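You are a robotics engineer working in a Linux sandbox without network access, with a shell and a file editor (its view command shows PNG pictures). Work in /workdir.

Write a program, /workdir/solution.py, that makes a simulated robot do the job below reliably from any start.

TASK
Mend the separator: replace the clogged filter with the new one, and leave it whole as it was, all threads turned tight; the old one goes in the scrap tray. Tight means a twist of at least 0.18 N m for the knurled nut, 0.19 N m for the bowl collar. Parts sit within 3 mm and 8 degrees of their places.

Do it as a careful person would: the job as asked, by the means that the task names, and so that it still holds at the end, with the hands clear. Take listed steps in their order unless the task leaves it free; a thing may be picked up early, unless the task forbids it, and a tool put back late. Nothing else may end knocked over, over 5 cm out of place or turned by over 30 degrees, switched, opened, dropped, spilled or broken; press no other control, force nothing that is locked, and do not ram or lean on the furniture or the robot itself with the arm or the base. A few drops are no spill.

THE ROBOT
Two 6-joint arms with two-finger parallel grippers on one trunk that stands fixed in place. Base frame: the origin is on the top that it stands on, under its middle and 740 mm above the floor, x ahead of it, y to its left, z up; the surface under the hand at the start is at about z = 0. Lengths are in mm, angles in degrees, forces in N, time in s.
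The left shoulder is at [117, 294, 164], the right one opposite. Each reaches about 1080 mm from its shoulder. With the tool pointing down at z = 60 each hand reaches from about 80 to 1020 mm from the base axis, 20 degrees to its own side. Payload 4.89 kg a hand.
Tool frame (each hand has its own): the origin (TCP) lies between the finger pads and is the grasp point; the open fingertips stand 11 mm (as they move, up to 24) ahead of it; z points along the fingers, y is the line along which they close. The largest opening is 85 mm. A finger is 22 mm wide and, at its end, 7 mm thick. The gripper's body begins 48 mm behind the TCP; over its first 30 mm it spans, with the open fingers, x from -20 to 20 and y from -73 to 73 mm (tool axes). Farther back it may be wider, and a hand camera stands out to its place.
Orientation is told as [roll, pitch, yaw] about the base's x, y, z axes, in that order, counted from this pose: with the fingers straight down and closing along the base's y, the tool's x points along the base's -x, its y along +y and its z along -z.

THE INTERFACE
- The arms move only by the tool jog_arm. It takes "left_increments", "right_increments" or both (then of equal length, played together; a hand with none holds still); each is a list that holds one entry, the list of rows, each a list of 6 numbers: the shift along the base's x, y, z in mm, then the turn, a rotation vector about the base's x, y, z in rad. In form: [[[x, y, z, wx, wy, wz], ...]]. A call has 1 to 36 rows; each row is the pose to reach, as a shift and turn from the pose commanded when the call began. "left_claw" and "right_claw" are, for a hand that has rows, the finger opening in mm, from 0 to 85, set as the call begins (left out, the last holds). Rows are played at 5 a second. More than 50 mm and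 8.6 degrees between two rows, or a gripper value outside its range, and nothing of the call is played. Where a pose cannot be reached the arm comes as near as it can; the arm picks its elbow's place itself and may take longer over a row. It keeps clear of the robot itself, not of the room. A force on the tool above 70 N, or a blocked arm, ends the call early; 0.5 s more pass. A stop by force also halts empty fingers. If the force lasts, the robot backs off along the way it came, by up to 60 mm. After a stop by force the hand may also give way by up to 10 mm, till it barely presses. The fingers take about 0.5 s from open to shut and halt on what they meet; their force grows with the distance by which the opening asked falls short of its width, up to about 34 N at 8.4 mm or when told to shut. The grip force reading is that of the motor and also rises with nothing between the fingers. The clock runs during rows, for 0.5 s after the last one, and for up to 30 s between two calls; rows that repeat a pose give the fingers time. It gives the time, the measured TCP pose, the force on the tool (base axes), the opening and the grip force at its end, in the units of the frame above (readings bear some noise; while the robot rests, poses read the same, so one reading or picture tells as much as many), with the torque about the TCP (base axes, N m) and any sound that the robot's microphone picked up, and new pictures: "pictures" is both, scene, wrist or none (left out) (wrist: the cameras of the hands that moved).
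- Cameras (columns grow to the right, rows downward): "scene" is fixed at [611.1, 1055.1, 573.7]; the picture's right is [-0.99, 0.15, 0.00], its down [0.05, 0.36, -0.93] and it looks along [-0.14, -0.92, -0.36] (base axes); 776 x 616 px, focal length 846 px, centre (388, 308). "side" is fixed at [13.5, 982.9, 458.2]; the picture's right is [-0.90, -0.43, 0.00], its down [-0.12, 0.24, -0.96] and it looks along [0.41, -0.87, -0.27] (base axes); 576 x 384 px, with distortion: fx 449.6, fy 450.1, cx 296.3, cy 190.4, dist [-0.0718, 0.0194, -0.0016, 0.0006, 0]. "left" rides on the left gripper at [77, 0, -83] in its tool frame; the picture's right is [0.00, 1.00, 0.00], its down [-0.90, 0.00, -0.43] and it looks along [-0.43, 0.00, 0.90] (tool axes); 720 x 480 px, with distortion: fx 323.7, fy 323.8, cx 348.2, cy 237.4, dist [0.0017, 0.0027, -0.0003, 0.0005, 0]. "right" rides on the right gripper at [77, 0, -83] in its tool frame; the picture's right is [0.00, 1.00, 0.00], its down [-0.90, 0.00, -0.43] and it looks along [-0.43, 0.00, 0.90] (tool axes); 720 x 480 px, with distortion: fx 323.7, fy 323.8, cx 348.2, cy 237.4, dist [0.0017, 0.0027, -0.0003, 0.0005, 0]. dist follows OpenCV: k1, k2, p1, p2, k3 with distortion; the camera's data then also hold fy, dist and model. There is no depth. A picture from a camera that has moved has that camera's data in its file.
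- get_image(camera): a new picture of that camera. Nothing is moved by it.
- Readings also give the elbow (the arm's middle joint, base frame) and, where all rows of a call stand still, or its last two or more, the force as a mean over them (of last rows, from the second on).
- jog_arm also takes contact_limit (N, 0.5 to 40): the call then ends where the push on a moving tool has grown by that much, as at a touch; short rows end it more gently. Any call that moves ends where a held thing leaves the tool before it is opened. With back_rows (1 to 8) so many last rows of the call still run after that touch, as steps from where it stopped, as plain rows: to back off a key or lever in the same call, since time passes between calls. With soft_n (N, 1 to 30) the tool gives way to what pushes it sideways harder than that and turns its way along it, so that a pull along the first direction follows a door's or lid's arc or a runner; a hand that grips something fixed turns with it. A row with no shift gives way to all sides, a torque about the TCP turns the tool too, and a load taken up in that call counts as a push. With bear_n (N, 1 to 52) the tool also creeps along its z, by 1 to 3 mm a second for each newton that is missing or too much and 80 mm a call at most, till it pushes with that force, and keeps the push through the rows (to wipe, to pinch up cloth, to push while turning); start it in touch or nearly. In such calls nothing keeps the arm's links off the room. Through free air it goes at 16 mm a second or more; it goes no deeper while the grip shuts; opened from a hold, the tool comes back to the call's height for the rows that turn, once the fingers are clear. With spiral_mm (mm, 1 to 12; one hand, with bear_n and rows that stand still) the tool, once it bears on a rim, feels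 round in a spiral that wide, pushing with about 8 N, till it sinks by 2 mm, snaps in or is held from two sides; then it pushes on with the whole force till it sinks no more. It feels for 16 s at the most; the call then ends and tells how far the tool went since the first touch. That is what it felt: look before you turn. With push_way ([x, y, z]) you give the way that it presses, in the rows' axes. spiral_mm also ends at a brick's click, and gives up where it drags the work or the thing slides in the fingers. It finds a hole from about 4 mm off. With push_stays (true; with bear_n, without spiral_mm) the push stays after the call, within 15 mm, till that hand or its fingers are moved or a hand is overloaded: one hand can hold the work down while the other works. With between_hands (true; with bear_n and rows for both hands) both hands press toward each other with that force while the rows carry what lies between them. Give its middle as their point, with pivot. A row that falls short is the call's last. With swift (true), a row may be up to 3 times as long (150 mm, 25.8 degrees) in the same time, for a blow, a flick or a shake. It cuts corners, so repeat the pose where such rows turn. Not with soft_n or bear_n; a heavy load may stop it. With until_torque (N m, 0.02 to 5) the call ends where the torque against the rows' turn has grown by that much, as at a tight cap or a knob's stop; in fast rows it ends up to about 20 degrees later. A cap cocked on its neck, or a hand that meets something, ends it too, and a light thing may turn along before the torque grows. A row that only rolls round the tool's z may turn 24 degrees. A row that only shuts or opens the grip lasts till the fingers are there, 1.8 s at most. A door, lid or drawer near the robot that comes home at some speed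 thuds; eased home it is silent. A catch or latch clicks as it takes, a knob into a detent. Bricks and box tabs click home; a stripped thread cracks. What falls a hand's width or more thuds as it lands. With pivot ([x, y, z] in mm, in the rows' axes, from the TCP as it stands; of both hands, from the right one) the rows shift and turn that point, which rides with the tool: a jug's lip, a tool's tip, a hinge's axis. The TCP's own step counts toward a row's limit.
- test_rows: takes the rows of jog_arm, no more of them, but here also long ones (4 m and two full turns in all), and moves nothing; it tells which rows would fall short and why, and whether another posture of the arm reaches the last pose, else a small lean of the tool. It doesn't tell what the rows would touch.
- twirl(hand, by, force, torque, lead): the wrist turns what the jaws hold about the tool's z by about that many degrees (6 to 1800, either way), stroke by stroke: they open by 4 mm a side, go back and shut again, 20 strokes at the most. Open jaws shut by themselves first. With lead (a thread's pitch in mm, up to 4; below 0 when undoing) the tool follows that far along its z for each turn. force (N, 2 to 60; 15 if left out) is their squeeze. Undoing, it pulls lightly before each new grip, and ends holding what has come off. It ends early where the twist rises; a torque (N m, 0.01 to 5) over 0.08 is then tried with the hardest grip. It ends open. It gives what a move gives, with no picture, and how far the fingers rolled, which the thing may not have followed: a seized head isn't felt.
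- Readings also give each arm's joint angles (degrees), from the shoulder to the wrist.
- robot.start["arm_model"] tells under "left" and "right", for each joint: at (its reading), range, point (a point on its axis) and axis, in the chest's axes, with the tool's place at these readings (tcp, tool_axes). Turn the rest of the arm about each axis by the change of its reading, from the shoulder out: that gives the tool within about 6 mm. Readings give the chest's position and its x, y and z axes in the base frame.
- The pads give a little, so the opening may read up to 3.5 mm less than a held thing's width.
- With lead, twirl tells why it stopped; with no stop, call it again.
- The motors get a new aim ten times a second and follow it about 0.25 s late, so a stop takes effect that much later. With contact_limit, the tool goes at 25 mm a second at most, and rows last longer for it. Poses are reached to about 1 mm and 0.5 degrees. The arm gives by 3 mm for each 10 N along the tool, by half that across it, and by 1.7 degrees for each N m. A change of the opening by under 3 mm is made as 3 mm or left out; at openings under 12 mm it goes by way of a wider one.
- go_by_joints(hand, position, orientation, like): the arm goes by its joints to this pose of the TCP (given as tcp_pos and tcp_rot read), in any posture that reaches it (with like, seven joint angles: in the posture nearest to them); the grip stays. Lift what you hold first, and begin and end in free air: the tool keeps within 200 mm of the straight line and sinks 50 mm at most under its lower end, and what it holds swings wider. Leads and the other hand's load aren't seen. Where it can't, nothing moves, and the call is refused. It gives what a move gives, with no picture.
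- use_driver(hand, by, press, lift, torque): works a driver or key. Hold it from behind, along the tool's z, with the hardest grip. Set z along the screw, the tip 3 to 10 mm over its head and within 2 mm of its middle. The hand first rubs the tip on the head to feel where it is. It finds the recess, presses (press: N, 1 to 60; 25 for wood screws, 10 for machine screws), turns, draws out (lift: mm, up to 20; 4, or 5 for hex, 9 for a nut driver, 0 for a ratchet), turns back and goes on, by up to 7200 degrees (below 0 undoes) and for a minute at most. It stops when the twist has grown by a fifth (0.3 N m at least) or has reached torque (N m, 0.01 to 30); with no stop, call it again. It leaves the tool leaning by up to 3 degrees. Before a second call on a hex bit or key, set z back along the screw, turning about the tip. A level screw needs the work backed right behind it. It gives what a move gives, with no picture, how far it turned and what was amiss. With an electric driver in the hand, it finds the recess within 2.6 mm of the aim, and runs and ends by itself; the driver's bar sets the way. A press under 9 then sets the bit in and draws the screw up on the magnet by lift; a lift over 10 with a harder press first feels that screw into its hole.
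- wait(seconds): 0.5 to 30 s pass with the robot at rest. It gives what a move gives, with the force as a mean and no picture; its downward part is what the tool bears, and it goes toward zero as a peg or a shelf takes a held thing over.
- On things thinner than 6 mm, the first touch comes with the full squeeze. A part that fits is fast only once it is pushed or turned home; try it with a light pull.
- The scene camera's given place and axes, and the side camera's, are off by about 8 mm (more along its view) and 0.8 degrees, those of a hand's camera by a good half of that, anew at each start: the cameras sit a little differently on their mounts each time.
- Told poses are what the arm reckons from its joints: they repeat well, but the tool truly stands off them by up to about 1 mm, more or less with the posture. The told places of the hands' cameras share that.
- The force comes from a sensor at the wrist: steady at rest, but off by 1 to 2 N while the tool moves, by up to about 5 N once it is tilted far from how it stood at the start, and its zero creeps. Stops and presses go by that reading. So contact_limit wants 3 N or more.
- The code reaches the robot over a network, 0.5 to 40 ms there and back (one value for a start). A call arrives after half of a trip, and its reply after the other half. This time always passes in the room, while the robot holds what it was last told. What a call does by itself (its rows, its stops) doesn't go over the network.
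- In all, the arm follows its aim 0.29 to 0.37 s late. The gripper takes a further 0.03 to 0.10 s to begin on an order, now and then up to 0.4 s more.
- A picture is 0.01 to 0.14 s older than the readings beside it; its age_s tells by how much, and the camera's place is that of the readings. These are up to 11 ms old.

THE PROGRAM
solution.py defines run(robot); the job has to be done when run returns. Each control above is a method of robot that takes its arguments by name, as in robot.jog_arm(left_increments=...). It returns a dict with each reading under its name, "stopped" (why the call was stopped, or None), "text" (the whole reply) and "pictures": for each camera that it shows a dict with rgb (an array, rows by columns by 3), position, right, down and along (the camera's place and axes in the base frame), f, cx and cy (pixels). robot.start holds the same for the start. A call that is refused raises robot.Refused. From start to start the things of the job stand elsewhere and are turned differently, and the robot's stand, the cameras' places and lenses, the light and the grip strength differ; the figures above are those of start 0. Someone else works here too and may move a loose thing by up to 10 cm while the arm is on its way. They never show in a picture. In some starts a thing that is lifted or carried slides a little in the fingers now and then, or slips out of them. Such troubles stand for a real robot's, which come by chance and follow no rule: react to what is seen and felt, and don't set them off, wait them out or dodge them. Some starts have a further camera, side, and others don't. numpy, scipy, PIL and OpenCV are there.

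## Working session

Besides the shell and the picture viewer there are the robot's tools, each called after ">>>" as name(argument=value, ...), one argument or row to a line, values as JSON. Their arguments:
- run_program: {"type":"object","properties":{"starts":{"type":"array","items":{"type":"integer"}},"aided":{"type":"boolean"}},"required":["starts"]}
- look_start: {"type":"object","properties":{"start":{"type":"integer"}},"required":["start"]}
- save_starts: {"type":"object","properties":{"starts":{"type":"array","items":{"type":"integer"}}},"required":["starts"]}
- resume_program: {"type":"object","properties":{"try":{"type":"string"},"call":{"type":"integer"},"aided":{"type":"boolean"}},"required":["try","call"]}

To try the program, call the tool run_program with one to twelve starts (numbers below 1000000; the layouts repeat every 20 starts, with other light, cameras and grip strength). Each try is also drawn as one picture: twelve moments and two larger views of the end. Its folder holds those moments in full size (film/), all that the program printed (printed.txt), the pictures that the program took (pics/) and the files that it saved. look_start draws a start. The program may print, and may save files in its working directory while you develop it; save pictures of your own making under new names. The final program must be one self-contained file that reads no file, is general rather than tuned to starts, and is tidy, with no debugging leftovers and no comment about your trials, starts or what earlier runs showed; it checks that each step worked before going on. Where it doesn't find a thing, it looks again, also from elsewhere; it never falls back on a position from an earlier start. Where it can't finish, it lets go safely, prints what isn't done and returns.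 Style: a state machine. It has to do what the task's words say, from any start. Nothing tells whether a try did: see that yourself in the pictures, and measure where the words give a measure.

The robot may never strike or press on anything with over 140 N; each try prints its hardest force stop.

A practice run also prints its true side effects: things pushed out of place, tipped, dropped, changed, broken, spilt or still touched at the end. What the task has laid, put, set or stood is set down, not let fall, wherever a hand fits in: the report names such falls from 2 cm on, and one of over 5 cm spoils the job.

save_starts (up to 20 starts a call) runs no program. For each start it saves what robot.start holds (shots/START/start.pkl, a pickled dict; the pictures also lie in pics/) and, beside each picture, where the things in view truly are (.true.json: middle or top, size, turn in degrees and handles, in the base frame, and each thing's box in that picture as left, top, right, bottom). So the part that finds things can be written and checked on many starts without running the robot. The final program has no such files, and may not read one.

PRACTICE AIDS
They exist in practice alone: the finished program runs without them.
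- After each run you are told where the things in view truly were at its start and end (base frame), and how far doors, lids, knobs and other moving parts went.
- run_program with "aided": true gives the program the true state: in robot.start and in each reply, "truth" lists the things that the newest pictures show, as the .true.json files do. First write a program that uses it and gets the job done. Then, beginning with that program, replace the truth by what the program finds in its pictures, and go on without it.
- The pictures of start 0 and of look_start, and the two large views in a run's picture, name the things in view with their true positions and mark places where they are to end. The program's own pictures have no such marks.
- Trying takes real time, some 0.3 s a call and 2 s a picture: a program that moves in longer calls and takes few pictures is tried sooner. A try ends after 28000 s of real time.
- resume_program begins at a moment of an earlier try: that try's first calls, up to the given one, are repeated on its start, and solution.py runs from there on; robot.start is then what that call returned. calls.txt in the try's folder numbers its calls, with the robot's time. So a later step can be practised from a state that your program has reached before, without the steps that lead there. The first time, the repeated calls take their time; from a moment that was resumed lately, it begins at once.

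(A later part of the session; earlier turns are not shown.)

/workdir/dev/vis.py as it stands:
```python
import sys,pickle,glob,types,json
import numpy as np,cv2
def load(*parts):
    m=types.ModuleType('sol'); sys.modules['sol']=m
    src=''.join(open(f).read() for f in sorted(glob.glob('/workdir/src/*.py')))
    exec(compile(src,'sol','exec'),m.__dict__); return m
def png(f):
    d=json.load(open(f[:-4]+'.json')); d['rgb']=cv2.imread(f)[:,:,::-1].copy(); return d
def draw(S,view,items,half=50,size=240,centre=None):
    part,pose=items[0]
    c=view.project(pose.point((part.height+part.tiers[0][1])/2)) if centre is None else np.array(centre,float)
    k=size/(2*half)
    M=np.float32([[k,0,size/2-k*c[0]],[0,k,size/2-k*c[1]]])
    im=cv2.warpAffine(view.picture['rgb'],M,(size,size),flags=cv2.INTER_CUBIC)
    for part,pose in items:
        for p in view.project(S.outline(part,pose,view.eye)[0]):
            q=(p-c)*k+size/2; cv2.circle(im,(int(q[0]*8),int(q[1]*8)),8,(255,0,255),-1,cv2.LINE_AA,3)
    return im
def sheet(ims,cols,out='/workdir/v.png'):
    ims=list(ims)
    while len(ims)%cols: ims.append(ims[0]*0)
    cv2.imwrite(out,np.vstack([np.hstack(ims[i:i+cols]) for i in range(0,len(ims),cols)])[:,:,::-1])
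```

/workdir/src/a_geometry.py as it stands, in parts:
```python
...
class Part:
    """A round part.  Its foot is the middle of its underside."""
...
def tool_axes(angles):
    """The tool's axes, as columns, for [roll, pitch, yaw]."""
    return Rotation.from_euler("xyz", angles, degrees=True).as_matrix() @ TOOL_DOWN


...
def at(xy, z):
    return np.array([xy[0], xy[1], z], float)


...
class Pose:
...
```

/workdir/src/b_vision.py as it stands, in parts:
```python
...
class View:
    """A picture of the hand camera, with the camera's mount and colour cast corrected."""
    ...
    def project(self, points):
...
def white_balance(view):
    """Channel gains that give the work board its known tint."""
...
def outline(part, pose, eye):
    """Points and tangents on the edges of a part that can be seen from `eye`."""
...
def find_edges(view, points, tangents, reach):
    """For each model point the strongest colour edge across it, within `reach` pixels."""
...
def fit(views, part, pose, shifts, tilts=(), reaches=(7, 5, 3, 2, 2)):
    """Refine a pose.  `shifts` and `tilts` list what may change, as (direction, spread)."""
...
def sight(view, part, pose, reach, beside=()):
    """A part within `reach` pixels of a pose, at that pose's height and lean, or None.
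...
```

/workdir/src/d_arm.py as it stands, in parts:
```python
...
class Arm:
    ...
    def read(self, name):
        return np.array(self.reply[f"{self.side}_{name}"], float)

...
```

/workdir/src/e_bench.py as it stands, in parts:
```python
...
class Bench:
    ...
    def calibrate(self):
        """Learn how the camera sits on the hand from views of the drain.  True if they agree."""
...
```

```bash
cd /workdir && ls -la --time-style=full-iso solution.py runs/015_start0 | cut -c30-; ls runs/015_start0/pics/*.png | wc -l; cut -c1-190 runs/015_start0/log.txt | grep -v "comes_free () -> False" | tail -n +171 | grep -v log_twist; grep log_twist runs/015_start0/log.txt | tail -n +66 | awk '{printf "%s:%s ", $6, $7}' | tr -d ')'
```

```text
2 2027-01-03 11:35:12.307063137 +0000 solution.py



4096 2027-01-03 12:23:44.245563146 +0000 .
4096 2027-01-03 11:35:28.797441021 +0000 ..
8488 1970-01-01 00:00:00.000000000 +0000 calls.txt
4096 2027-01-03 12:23:44.137563141 +0000 film
0938 1970-01-01 00:00:00.000000000 +0000 film.png
2103 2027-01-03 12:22:59.693561267 +0000 log.txt
4096 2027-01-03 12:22:59.683802673 +0000 pics
  89 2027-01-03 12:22:49.665560844 +0000 printed.txt
4352 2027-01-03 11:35:28.805265907 +0000 solution.py
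57
887 == fit_bowl 1345.3
890    T vane ring ([288.0, 145.0, 72.0], 0) yaw -103.0 tcp [327.0, 304.0, 186.4]
890    T knurled nut ([288.0, 145.0, 119.0], 0) yaw 45.0 tcp [327.0, 304.0, 186.4]
890    T separator head ([288.0, 145.0, 68.0], 0) yaw -91.0 tcp [327.0, 304.0, 186.4]
893    examine (bowl [328. 304.]) -> P([327.2 304.7   8. ] t0.0 ax[0. 0.] s0.82) 
899    close_on (bowl P([327.1 304.7   8. ] t0.0 ax[0. 0.] s0.94)) -> True w41.9 P([ 0.6 -0.  56.1] t180.0 ax[0. 0.] s0.00)
901    T separator bowl ([326.0, 305.0, 73.0], 0) yaw -90.0 tcp [327.9, 305.0, 83.4]
901    T bowl collar ([326.0, 304.0, 27.0], 0) yaw -84.0 tcp [327.9, 305.0, 83.4]
901    check_grip (view) -> None P([ 3.6 -0.3 57. ] t177.5 ax[-2.5  0. ] s0.90)
903    T separator bowl ([288.0, 145.0, 242.0], 0) yaw -90.0 tcp [289.6, 145.5, 253.2]
903    T bowl collar ([288.0, 144.0, 196.0], 0) yaw -84.0 tcp [289.6, 145.5, 253.2]
903    check_grip (view) -> None P([ 3.8 -0.2 57.2] t177.1 ax[-2.9  0. ] s0.90)
905    T separator bowl ([289.0, 144.0, 223.0], 0) yaw 0.0 tcp [289.3, 145.4, 233.9]
905    T bowl collar ([289.0, 145.0, 177.0], 0) yaw 6.0 tcp [289.3, 145.4, 233.9]
907    T separator bowl ([278.0, 40.0, 389.0], 0) yaw -90.0 tcp [279.6, 39.9, 399.6]
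907    T bowl collar ([278.0, 39.0, 342.0], 0) yaw -84.0 tcp [279.6, 39.9, 399.6]
909    T separator bowl ([288.0, 145.0, 222.0], 0) yaw -90.0 tcp [290.1, 145.7, 232.7]
909    T bowl collar ([288.0, 144.0, 176.0], 0) yaw -84.0 tcp [290.1, 145.7, 232.7]
911    T bowl collar ([289.0, 146.0, 176.0], 0) yaw -173.0 tcp [290.0, 145.8, 233.3]
914    T separator bowl ([289.0, 146.0, 322.0], 0) yaw -180.0 tcp [289.9, 145.9, 333.1]
914    T bowl collar ([289.0, 146.0, 276.0], 0) yaw -173.0 tcp [289.9, 145.9, 333.1]
-104.00:0.14 -107.00:0.15 -110.00:0.20 -113.00:0.11 -116.00:-0.03 -124.00:0.22 -127.00:0.36 -127.00:0.17 -135.00:-0.04 -143.00:0.21 -146.00:0.30 -146.00:0.15 -154.00:0.06 -162.00:0.22 -165.00:0.27 -168.00:0.22 -171.00:0.23 -174.00:0.21 -177.00:0.16 -180.00:0.09 -183.00:0.05 -191.00:0.16 -194.00:0.16 -197.00:0.32 -197.00:0.18 -205.00:0.20 -208.00:0.09 -211.00:0.01 -219.00:0.28 -222.00:0.28 -225.00:0.22 -228.00:0.18 -231.00:0.13 -234.00:0.09 -237.00:0.04 -245.00:0.15 -248.00:0.28 -251.00:0.36 -251.00:0.21 -259.00:0.08 -262.00:0.07 -265.00:0.06 -268.00:0.06 -271.00:0.16 -274.00:0.28 -277.00:0.27 -280.00:0.25 -283.00:0.14 -286.00:0.24 -289.00:0.17 -292.00:0.07 -295.00:-0.01 -303.00:0.23 -306.00:0.38 -306.00:0.17 -314.00:0.15 -317.00:0.09 -320.00:-0.01 -328.00:0.18 -331.00:0.26 -334.00:0.32 -334.00:0.21 -342.00:0.17 -345.00:0.17 -348.00:0.12 -351.00:-0.02 -359.00:0.20 -362.00:0.32 -362.00:0.22 -370.00:0.21 -373.00:0.19 -376.00:0.04 -384.00:0.10 -387.00:0.21 -390.00:0.32 -390.00:0.22 -398.00:0.25 -401.00:0.24 -404.00:0.18 -407.00:0.10 -410.00:0.04 -418.00:0.28 -421.00:0.28 -424.00:0.22 -427.00:0.20 -430.00:0.26 -433.00:0.07 -436.00:0.12 -439.00:0.10 -442.00:-0.00 -450.00:0.29 -453.00:0.29 -453.00:0.18 -461.00:0.28 -464.00:0.18 -467.00:0.18 -470.00:0.07 -473.00:0.06 -481.00:0.24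 -484.00:0.28 -487.00:0.27 -490.00:0.21 -493.00:0.19 -496.00:0.15 -499.00:0.13 -502.00:0.13 -505.00:0.05 -513.00:0.21 -516.00:0.32 -516.00:0.23 -524.00:0.17 -527.00:0.25 -530.00:0.18 -533.00:0.09 -536.00:0.15 -539.00:0.07 -542.00:0.10 -545.00:0.21 -548.00:0.31 -548.00:0.20 -556.00:0.25 -559.00:0.21 -562.00:0.21 -565.00:0.20 -568.00:0.15 -571.00:0.04 -579.00:0.29 -582.00:0.40 -582.00:0.25 
```

```bash
cd /workdir && for d in runs/0*; do echo $d $(stat -c %y $d/solution.py | cut -c12-19) $(stat -c %y $d/printed.txt | cut -c12-19) $(stat -c %y $d/pics | cut -c12-19) $(tail -1 $d/calls.txt); done; nproc; cat runs/013_start0/solution.py | sed -n '/^def run/,$p'; grep -v "^ *|" runs/013_start0/printed.txt | cut -c1-200 | tail -40
```

```text
runs/002_start0 10:01:26 10:01:43 10:01:43 15 16.7 s get_image
runs/003_start0 10:04:08 10:06:35 10:06:30 41 68.9 s jog_arm
runs/004_start0 10:07:29 10:13:57 10:13:48 105 187.2 s jog_arm
runs/005_start0 10:14:31 10:19:11 10:19:11 135 219.5 s get_image
runs/006_start0 10:19:48 10:20:21 117 207.6 s jog_arm
runs/007_start0 10:21:35 10:25:20 10:25:21 164 292.4 s get_image
runs/008_start0 10:26:15 10:34:26 10:34:24 172 405.9 s jog_arm
runs/009_start0 10:35:09 10:41:16 10:41:16 222 465.3 s get_image
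runs/010_start0 10:42:09 10:48:30 10:48:27 311 611.5 s wait
runs/011_start0 10:49:37 10:54:57 10:54:57 342 638.5 s get_image
runs/012_start0 11:02:50 11:05:43 11:05:43 369 681.7 s get_image
runs/013_start0 11:06:55 11:15:38 11:15:36 503 883.4 s jog_arm
runs/014_start0 11:18:38 11:18:38 11:19:10 19 41.0 s jog_arm
runs/014_start10 11:18:50 11:18:51 11:19:23 19 44.0 s jog_arm
runs/014_start11 11:18:51 11:18:51 11:19:23 19 43.0 s jog_arm
runs/014_start14 11:18:37 11:18:38 11:19:07 17 40.7 s jog_arm
runs/014_start3 11:18:38 11:18:38 11:19:10 19 41.2 s jog_arm
runs/014_start7 11:18:38 11:18:39 11:19:09 17 40.9 s jog_arm
runs/015_start0 11:35:28 12:22:49 12:22:59 914 1395.3 s jog_arm
2
def run(robot):
    A=Arm(robot,'right')
    c=np.array([288.2,144.9,0.])
    z=71.5
    def tw(tag):
        o=A.last; F=np.array(o['right_mean force'] if 'right_mean force' in o else o['right_ft_force']); T=np.array(o['right_torque']); p=np.array(o['right_tcp_pos'])
        r=(p-c)/1000
        print('  TW',tag,round(T[2]+r[0]*F[1]-r[1]*F[0],3),F)
    A.go(claw=72,hold=2)
    for k in range(7):
        A.path([cpose(c,psi,z) for psi in np.linspace(8,120,15)])
        A.go(claw=0,hold=2)
        A.path([cpose(c,psi,z-(120-psi)/180) for psi in np.linspace(112,0,15)]+[cpose(c,0,z-.67)]*2,tag='turned'); tw('load')
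        z-=.67
        A.go(claw=72,hold=2); tw('free')
    A.truth('bowl collar','separator bowl','separator head')
    for k in range(2):
        for psi in np.linspace(8,120,15):
            A.path([cpose(c,psi,z)]*3,tag='b'); tw('free %d'%psi)
        A.go(claw=0,hold=2)
        for psi in np.arange(116,-1,-4):
            A.path([cpose(c,psi,z-(120-psi)/180)]*3,tag='b'); tw('load %d'%psi)
            if psi%24==0: A.truth('bowl collar','separator head')
        z-=.67
        A.go(claw=72,hold=2)
  TW load 64 0.03 [4.42 0.08 2.85]
b t 862.2 p [285.1, 138.3, 73.1] r [-0.1, -46.3, 60.9] F [4.2, -0.2, 1.9] T [0.17, 0.03, -0.01] w 55.0 g 33.7 stop 
  TW load 60 0.021 [ 4.45 -0.66  2.03]
b t 863.5 p [284.7, 138.5, 73.1] r [-0.1, -46.3, 57.0] F [3.5, -0.6, 4.2] T [-0.19, 0.21, 0.1] w 55.0 g 33.6 stop 
  TW load 56 0.127 [4.32 0.07 2.87]
b t 864.8 p [284.1, 138.7, 72.9] r [-0.1, -46.3, 53.2] F [4.1, 0.6, 1.5] T [-0.09, -0.16, 0.33] w 55.0 g 33.6 stop 
  TW load 52 0.362 [ 4.46 -0.97  1.9 ]
b t 866.1 p [283.7, 139.0, 72.9] r [-0.1, -46.3, 49.7] F [4.3, -1.4, 0.9] T [-0.38, 0.02, 0.52] w 55.0 g 33.7 stop 
  TW load 48 0.559 [ 5.14 -2.    1.4 ]
   TRUE bowl collar [287.0, 144.0, 61.0] -145.0 0 [52.0, 71.0]
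   TRUE separator head [287.0, 144.0, 68.0] -90.0 0 [8.0, 127.0]
b t 867.4 p [283.4, 139.5, 72.9] r [-0.1, -46.1, 45.9] F [0.7, -1.9, 2.3] T [-0.02, 0.15, 0.92] w 55.0 g 33.8 stop 
  TW load 44 0.941 [ 2.57 -1.47  2.2 ]
b t 868.7 p [282.7, 140.0, 73.0] r [0.0, -46.0, 42.1] F [1.0, -0.8, 1.7] T [-0.06, -0.02, 0.81] w 55.7 g 33.6 stop 
  TW load 40 0.821 [ 0.49 -1.57  1.72]
b t 870.0 p [282.4, 140.8, 72.9] r [0.2, -45.9, 37.8] F [0.7, -1.0, 1.8] T [0.07, 0.22, 0.85] w 56.0 g 33.4 stop 
  TW load 36 0.854 [ 0.57 -0.34  1.75]
b t 871.4 p [281.8, 141.2, 72.9] r [0.4, -46.1, 33.7] F [-1.2, 2.0, 2.5] T [-0.12, 0.16, 0.55] w 56.3 g 33.3 stop 
  TW load 32 0.539 [-0.66  1.34  2.45]
b t 872.7 p [281.5, 141.7, 72.9] r [0.3, -46.0, 29.7] F [-4.3, 1.3, 2.8] T [0.1, 0.25, 0.92] w 56.3 g 33.3 stop 
  TW load 28 0.913 [-2.88 -0.37  2.48]
b t 874.0 p [281.7, 141.9, 72.9] r [0.5, -45.9, 25.6] F [0.2, -1.8, 2.5] T [-0.22, 0.18, 0.71] w 57.0 g 33.8 stop 
  TW load 24 0.721 [-0.65 -1.93  2.37]
   TRUE bowl collar [284.0, 143.0, 61.0] -157.0 0 [52.0, 71.0]
   TRUE separator head [284.0, 143.0, 68.0] -97.0 0 [8.0, 127.0]
b t 875.3 p [282.4, 142.7, 73.0] r [0.4, -46.2, 21.4] F [1.5, -0.2, 3.2] T [0.24, 0.21, 0.76] w 57.0 g 33.7 stop 
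  TW load 20 0.771 [ 1.34 -1.41  2.89]
b t 876.6 p [283.1, 142.9, 73.0] r [0.1, -46.2, 17.3] F [4.6, 1.0, 2.2] T [0.1, -0.03, 0.55] w 56.3 g 34.4 stop 
  TW load 16 0.554 [4.35 0.97 2.41]
b t 877.9 p [284.2, 143.3, 73.1] r [-0.3, -46.1, 12.9] F [6.5, 0.4, 2.6] T [-0.18, -0.15, 0.17] w 56.0 g 33.3 stop 
  TW load 12 0.18 [6.39 0.06 2.53]
b t 879.2 p [282.8, 143.2, 73.4] r [-0.5, -46.3, 9.4] F [3.5, -4.6, 2.6] T [0.22, -0.08, 0.33] w 55.0 g 33.6 stop 
  TW load 8 0.355 [ 3.12 -3.73  2.64]
b t 880.5 p [281.7, 143.3, 73.2] r [0.0, -46.0, 6.0] F [0.7, -5.2, 2.5] T [-0.02, -0.01, 1.15] w 55.0 g 33.8 stop 
  TW load 4 1.188 [ 1.01 -5.6   2.54]
b t 881.8 p [280.3, 144.5, 73.1] r [0.4, -45.9, 1.8] F [-2.8, -3.2, 2.5] T [0.26, 0.05, 0.9] w 55.7 g 33.9 stop 
  TW load 0 0.924 [-3.2  -3.21  2.48]
   TRUE bowl collar [283.0, 144.0, 61.0] -160.0 0 [52.0, 71.0]
   TRUE separator head [283.0, 144.0, 68.0] -101.0 0 [8.0, 127.0]
go t 883.4 p [280.6, 144.8, 73.5] r [0.4, -45.9, 0.2] F [-2.6, -0.6, 2.3] T [0.11, -0.01, 0.05] w 72.3 g 0.0 stop stat: cannot statx 'runs/006_start0/pics': No such file or directory
```

```bash
cd /workdir/dev && ls ../runs/015_start0/pics/*.png | xargs -n1 basename | cut -c1-3 | tr '\n' ' '; cat >> vis.py <<'EOF'
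def runview(S,run,n):
    import re
    log=open(f'/workdir/runs/{run}/log.txt').read()
    m=re.findall(r'mount (\[.*?\]) gains (\[.*?\])',log)[-1]
    p=png(f'/workdir/runs/{run}/pics/{n:03d}_right.png')
    v=S.View(p,np.array(eval(m[0])),eval(m[1]))
    # told tool pose from the camera's told pose
    C=np.array([[0,-0.9028,-0.4301],[1,0,0],[0,-0.4301,0.9028]])
    v.tool_axes=v.told_axes@C.T
    v.tcp=np.array(p['position'])-v.tool_axes@np.array([77,0,-83.])
    return v
EOF
sed -i 's/(part.height+part.tiers\[0\]\[1\])\/2/part.middle/' vis.py
cat > t1.py <<'EOF'
from vis import *
S=load(); np.set_printoptions(precision=2,suppress=True,linewidth=170)
ims=[]
for n,part,f in [(186,S.NUT,[-0.4,0,24.4]),(202,S.BAFFLE,[0.2,0,24.6]),(218,S.OLD,[-0.1,0,31.1]),(244,S.NEW,[-0.3,0,31.3]),(121,S.BOWL,[0.1,0,56])]:
    v=runview(S,'015_start0',n); print(v.tcp)
    ims.append(draw(S,v,[(part,S.Pose(v.tcp+v.tool_axes@np.array(f),-v.tool_axes[:,2]))],60,400))
for n,xy in [(134,[289.3,145]),(196,[289.3,145]),(212,[289.1,145.4]),(244,[289.2,145.1]),(292,[289,145.1]),(327,[289.1,145.2]),(903,[289,145])]:
    v=runview(S,'015_start0',n)
    ims.append(draw(S,v,[(S.STEM,S.Pose(S.at(xy,0),S.UP))],40,400))
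sheet(ims,4)
EOF
python3 t1.py
```

```text
000 000 000 000 003 007 011 014 018 023 026 029 148 155 162 169 227 232 238 245 249 256 262 264 268 276 279 282 287 290 297 304 315 318 321 327 330 333 338 341 347 353 364 367 370 375 377 955 958 961 966 968 970 972 974 976 979 Traceback (most recent call last):
  File "/workdir/dev/t1.py", line 5, in <module>
    v=runview(S,'015_start0',n); print(v.tcp)
  File "/workdir/dev/vis.py", line 27, in runview
    p=png(f'/workdir/runs/{run}/pics/{n:03d}_right.png')
  File "/workdir/dev/vis.py", line 8, in png
    d=json.load(open(f[:-4]+'.json')); d['rgb']=cv2.imread(f)[:,:,::-1].copy(); return d
                ~~~~^^^^^^^^^^^^^^^^
FileNotFoundError: [Errno 2] No such file or directory: '/workdir/runs/015_start0/pics/186_right.json'
```

View /workdir/v.png

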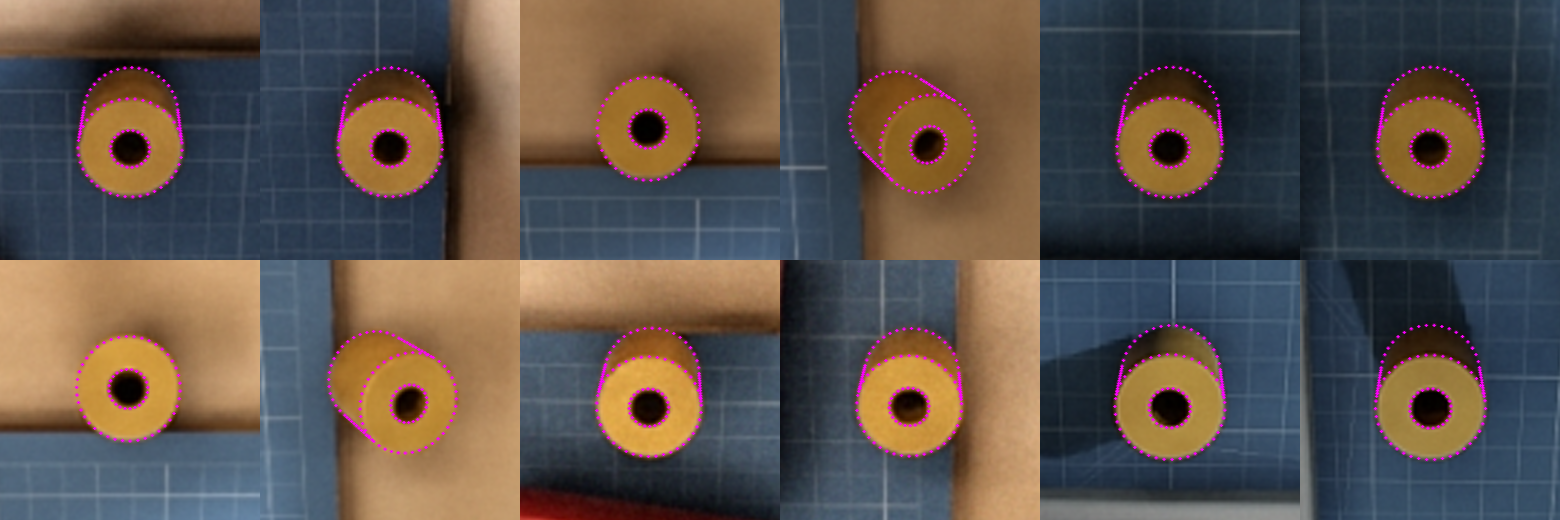

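```bash
cd /workdir/dev && sed -n '25,36p' ../runs/015_start0/calls.txt; python3 - <<'EOF'
s=open('vis.py').read()
s=s.replace("p=png(f'/workdir/runs/{run}/pics/{n:03d}_right.png')","p=png(sorted(glob.glob(f'/workdir/runs/{run}/pics/*_right.png'),key=lambda f:int(f.split('/')[-1].split('_')[0]))[n])")
open('vis.py','w').write(s)
EOF
python3 - <<'EOF'
from vis import *
S=load(); np.set_printoptions(precision=0,suppress=True,linewidth=170)
print(' | '.join(f"{n}:{runview(S,'015_start0',n).tcp}" for n in range(1,54)))
EOF
```

```text
25 37.2 s jog_arm
26 41.1 s jog_arm
27 42.6 s jog_arm
28 46.3 s jog_arm
29 47.8 s jog_arm
30 51.8 s jog_arm
31 53.2 s jog_arm
32 57.0 s jog_arm
33 58.5 s jog_arm
34 62.4 s jog_arm
35 63.9 s jog_arm
36 67.6 s jog_arm
1:[280.  40. 400.] | 2:[292. 144. 271.] | 3:[342.  85. 206.] | 4:[342. 205. 205.] | 5:[293. 145. 190.] | 6:[292. 145. 191.] | 7:[292. 145. 190.] | 8:[291. 146. 192.] | 9:[291. 145. 193.] | 10:[291. 145. 206.] | 11:[328. 305.  91.] | 12:[291. 145. 166.] | 13:[290. 145. 164.] | 14:[191. 143.  59.] | 15:[290. 145. 166.] | 16:[289. 145. 164.] | 17:[392. 144.  59.] | 18:[289. 145. 166.] | 19:[289. 145. 171.] | 20:[302. -42. 201.] | 21:[252. -42.  70.] | 22:[165.  43. 161.] | 23:[166.  44. 162.] | 24:[166.  43.  81.] | 25:[166.  43.  60.] | 26:[289. 145. 197.] | 27:[288. 145. 198.] | 28:[288. 145. 197.] | 29:[391. 144. 161.] | 30:[392. 144. 162.] | 31:[386. 143.  61.] | 32:[392. 145. 162.] | 33:[393. 146. 161.] | 34:[386. 144.  63.] | 35:[392. 145.  53.] | 36:[289. 145. 191.] | 37:[290. 145. 191.] | 38:[290. 146. 191.] | 39:[191. 144. 161.] | 40:[192. 145. 161.] | 41:[191. 138.  66.] | 42:[191. 142.  54.] | 43:[288. 146. 192.] | 44:[327. 304. 187.] | 45:[328. 304. 187.] | 46:[327. 305. 145.] | 47:[328. 305.  84.] | 48:[289. 146. 254.] |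 49:[289. 145. 234.] | 50:[279.  40. 400.] | 51:[290. 146. 233.] | 52:[290. 146. 234.] | 53:[290. 146. 334.]
```

```bash
cd /workdir/dev && sed -i 's/(186,S.NUT/(13,S.NUT/; s/(202,S.BAF/(16,S.BAF/; s/(218,S.OLD/(19,S.OLD/; s/(244,S.NEW/(26,S.NEW/; s/(121,S.BOWL/(10,S.BOWL/; s/(134,\[/(12,[/; s/(196,\[/(15,[/; s/(212,\[/(18,[/; s/(244,\[/(26,[/; s/(292,\[/(36,[/; s/(327,\[/(43,[/; s/(903,\[/(48,[/' t1.py && python3 t1.py
```

```text
[289.78 144.7  163.72]
[289.49 145.16 164.19]
[288.61 145.5  170.62]
[288.86 145.18 197.03]
[290.5  145.32 205.71]
```

View /workdir/v.png

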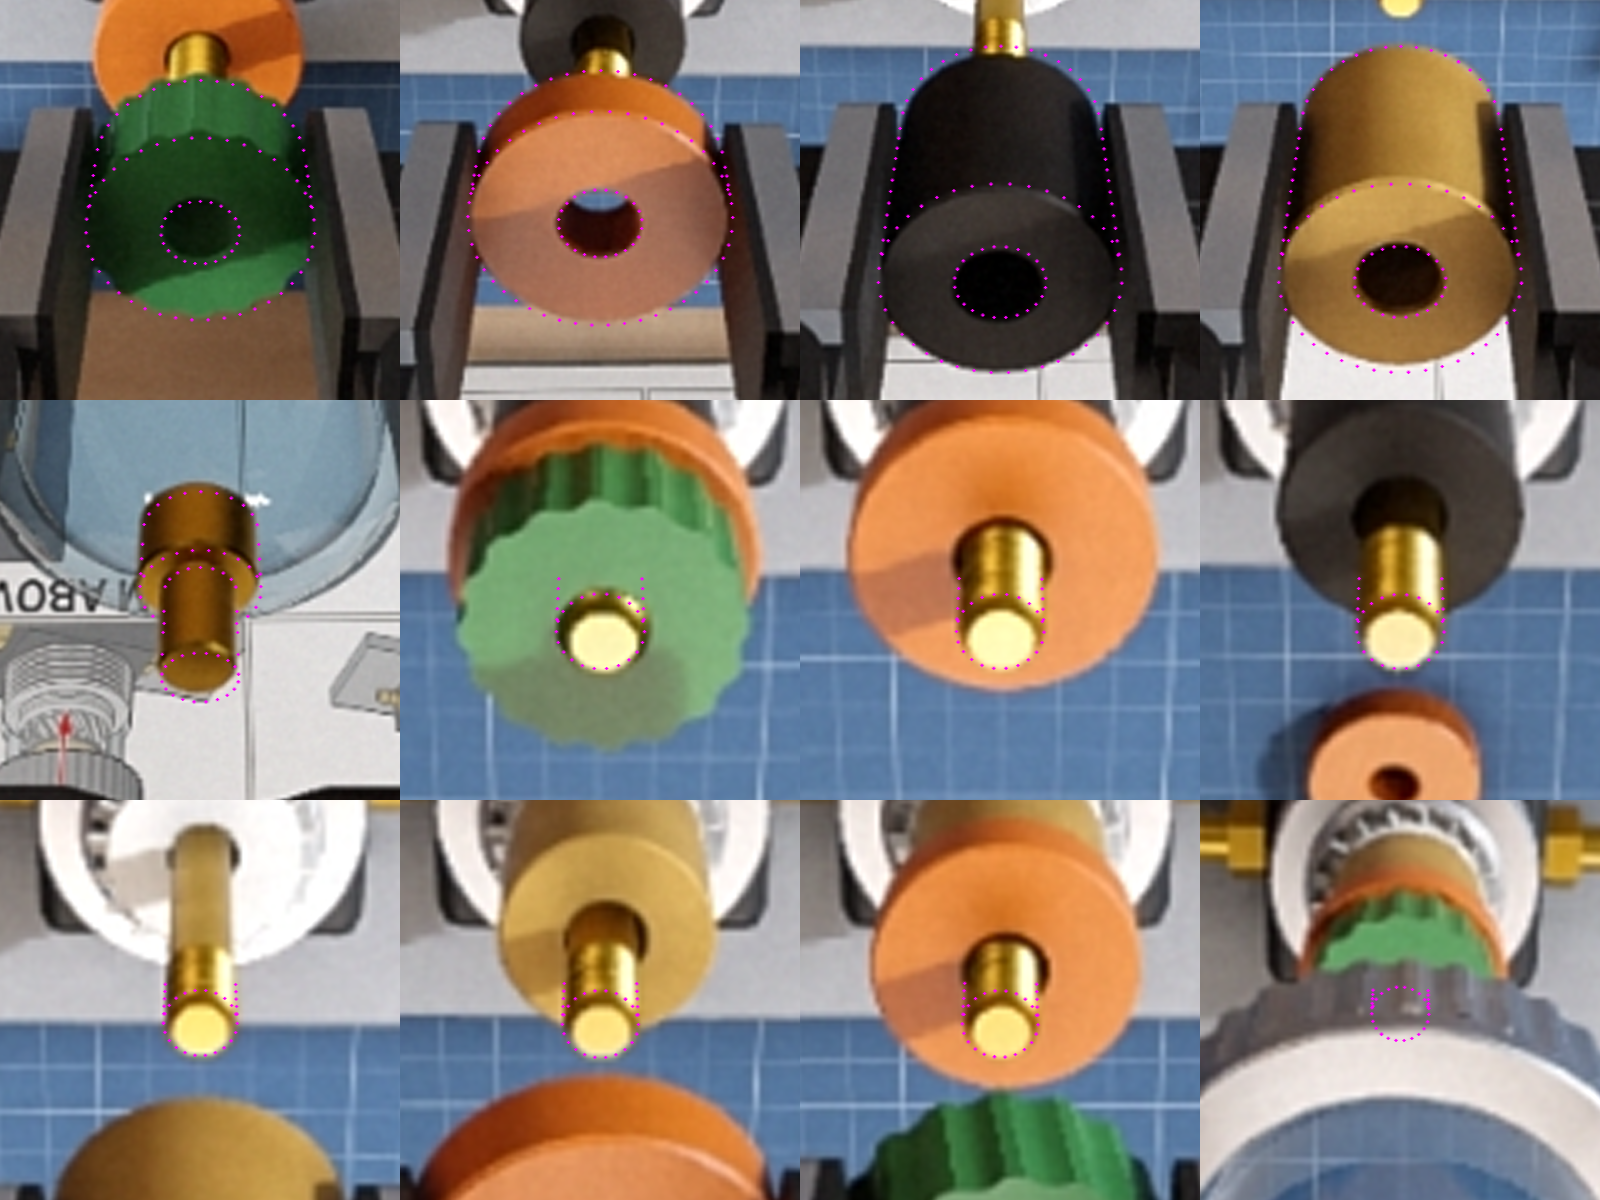

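```bash
cd /workdir/dev && cat > t_dims2.py <<'EOF'
from vis import *
S=load(); np.set_printoptions(precision=2,suppress=True,linewidth=170)
R=lambda n:runview(S,'015_start0',n)
def quality(P,groups):
    tot=[];out=[]
    for V,foot in groups:
        pose=S.fit(V,P,S.Pose(np.array(foot,float),S.UP),S.LEVEL,reaches=(3,2,2)); out.append(pose.foot[:2])
        for v in V:
            p,t=S.outline(P,pose,v.eye); px,n,w=S.find_edges(v,p,t,2)
            d=((px-v.project(p))*n).sum(1)
            tot.append(np.mean(np.minimum(2*w,1)*np.exp(-0.5*(d/0.6)**2)))
    return np.mean(tot),out
def opt(make,q,steps,groups):
    q=np.array(q,float); best=quality(make(q),groups)[0]; print('start',best)
    for it in range(3):
        for i,st in enumerate(steps):
            for sg in (1,-1):
                while True:
                    q2=q.copy(); q2[i]+=sg*st; sc=quality(make(q2),groups)[0]
                    if sc>best: q,best=q2,sc
                    else: break
    print(q,best,quality(make(q),groups)[1])
cyl=lambda q:S.Part('x','x',((q[0],q[1],q[2]),),0,q[3])
def hand(n,z): v=R(n); return ([v],v.tcp-[0,0,z])
G=[([R(22),R(23),R(24)],[166.5,42.7,8]),hand(25,31.3),hand(26,31.3),hand(19,31.1),([R(36)],[289.5,145,76]),([R(18)],[289.5,145,76])]
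for s in [7,11,14]:
    D=pickle.load(open(f'/workdir/data/cal{s}.pkl','rb'))
    g=S.white_balance(S.View(D[0]['pic'])); T={t['name']:t for d in D for t in d['truth']}; c=np.array(T['bowl collar']['centre'][:2])
    V=[S.View(d['pic'],None,g) for d in D if d['tag']=='d']
    Z=[S.sight(v,S.BOWL,S.Pose(S.at(c,62),S.UP),30,[(S.NUT,S.Pose(S.at(c,113),S.UP))]) for v in V]
    m,xy,res=S.calibrate(V,Z)
    G.append(([S.View(d['pic'],m,g) for d in D if d['tag']=='f'],[*T['new filter']['centre'][:2],8]))
opt(cyl,[13,0,28,4.9],[.1,.25,.25,.1],G)
G=[([R(29),R(30),R(31)],[392,144.5,8]),([R(32),R(33),R(34)],[392,144.5,8]),hand(16,24.6),hand(17,24.6),([R(15)],[289.5,145,104]),([R(43)],[289.5,145,104])]
opt(cyl,[15.5,0,9,4.9],[.1,.25,.25,.1],G)
G=[([R(39),R(40),R(41)],[191.8,144,8]),hand(13,24.4),hand(14,24.4),([R(12)],[289.5,145,113])]
opt(cyl,[13.1,0,12,4.5],[.1,.25,.25,.1],G)
def stem(q):
    S.STEM=S.Part('s','s',((q[0],120,q[1]),(q[2],q[1],127))); return S.STEM
opt(stem,[4,126.2,3.15],[.1,.2,.1],[([R(n)],[289.5,145,0]) for n in (12,15,18,26,27,28,36,37,38,43)])
def collar(q): return S.Part('x','x',((q[0],q[1],q[2]),),0,q[3])
opt(collar,[28,0,19,22],[.2,.5,.25,.2],[([R(44),R(45),R(46)],[327.5,304.5,8]),hand(10,66),hand(11,66),hand(47,66),hand(48,66)])
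ims=[]
for n,z in ((10,66),(47,66),(48,66)):
    v=R(n); ims.append(draw(S,v,[(S.COLLAR,S.Pose(v.tcp-[0,0,z],S.UP))],75,500))
for n in (44,45,46): ims.append(draw(S,R(n),[(S.COLLAR,S.Pose(np.array([327.5,304.5,8]),S.UP))],65,500))
sheet(ims,3)
EOF
python3 t_dims2.py
```

```text
start 0.6287228079995373
[12.9  1.5 28.   4.3] 0.7690925436022744 [array([166.19,  42.74]), array([165.45,  42.51]), array([288.19, 145.09]), array([288.74, 145.34]), array([289.55, 145.82]), array([289.5 , 145.36]), array([192.66,  32.47]), array([ 262.19, -165.3 ]), array([303.94,  74.11])]
start 0.5955029555734
[15.4   1.25  9.    4.4 ] 0.6953538978806237 [array([392.02, 145.  ]), array([392.08, 144.74]), array([288.89, 145.22]), array([392.08, 143.88]), array([289.53, 145.21]), array([289.54, 145.83])]
start 0.5759416517259165
[13.2   0.75 12.5   4.2 ] 0.661807514877455 [array([191.62, 144.01]), array([290.44, 144.84]), array([191.55, 142.72]), array([290.07, 145.33])]
start 0.7125914600083892
[  3.8  125.4    3.05] 0.8268985334658563 [array([290.42, 145.24]), array([290.18, 145.04]), array([290.05, 145.33]), array([290.15, 145.12]), array([290.19, 145.12]), array([290.12, 145.27]), array([289.96, 145.17]), array([289.97, 145.36]), array([289.93, 145.33]), array([290.05, 145.35])]
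start 0.6527095989121048
[28.2  0.  18.5 21.8] 0.7379253318614818 [array([327.46, 304.49]), array([290.38, 145.  ]), array([328.16, 304.2 ]), array([327.06, 304.25]), array([288.8 , 144.94])]
```

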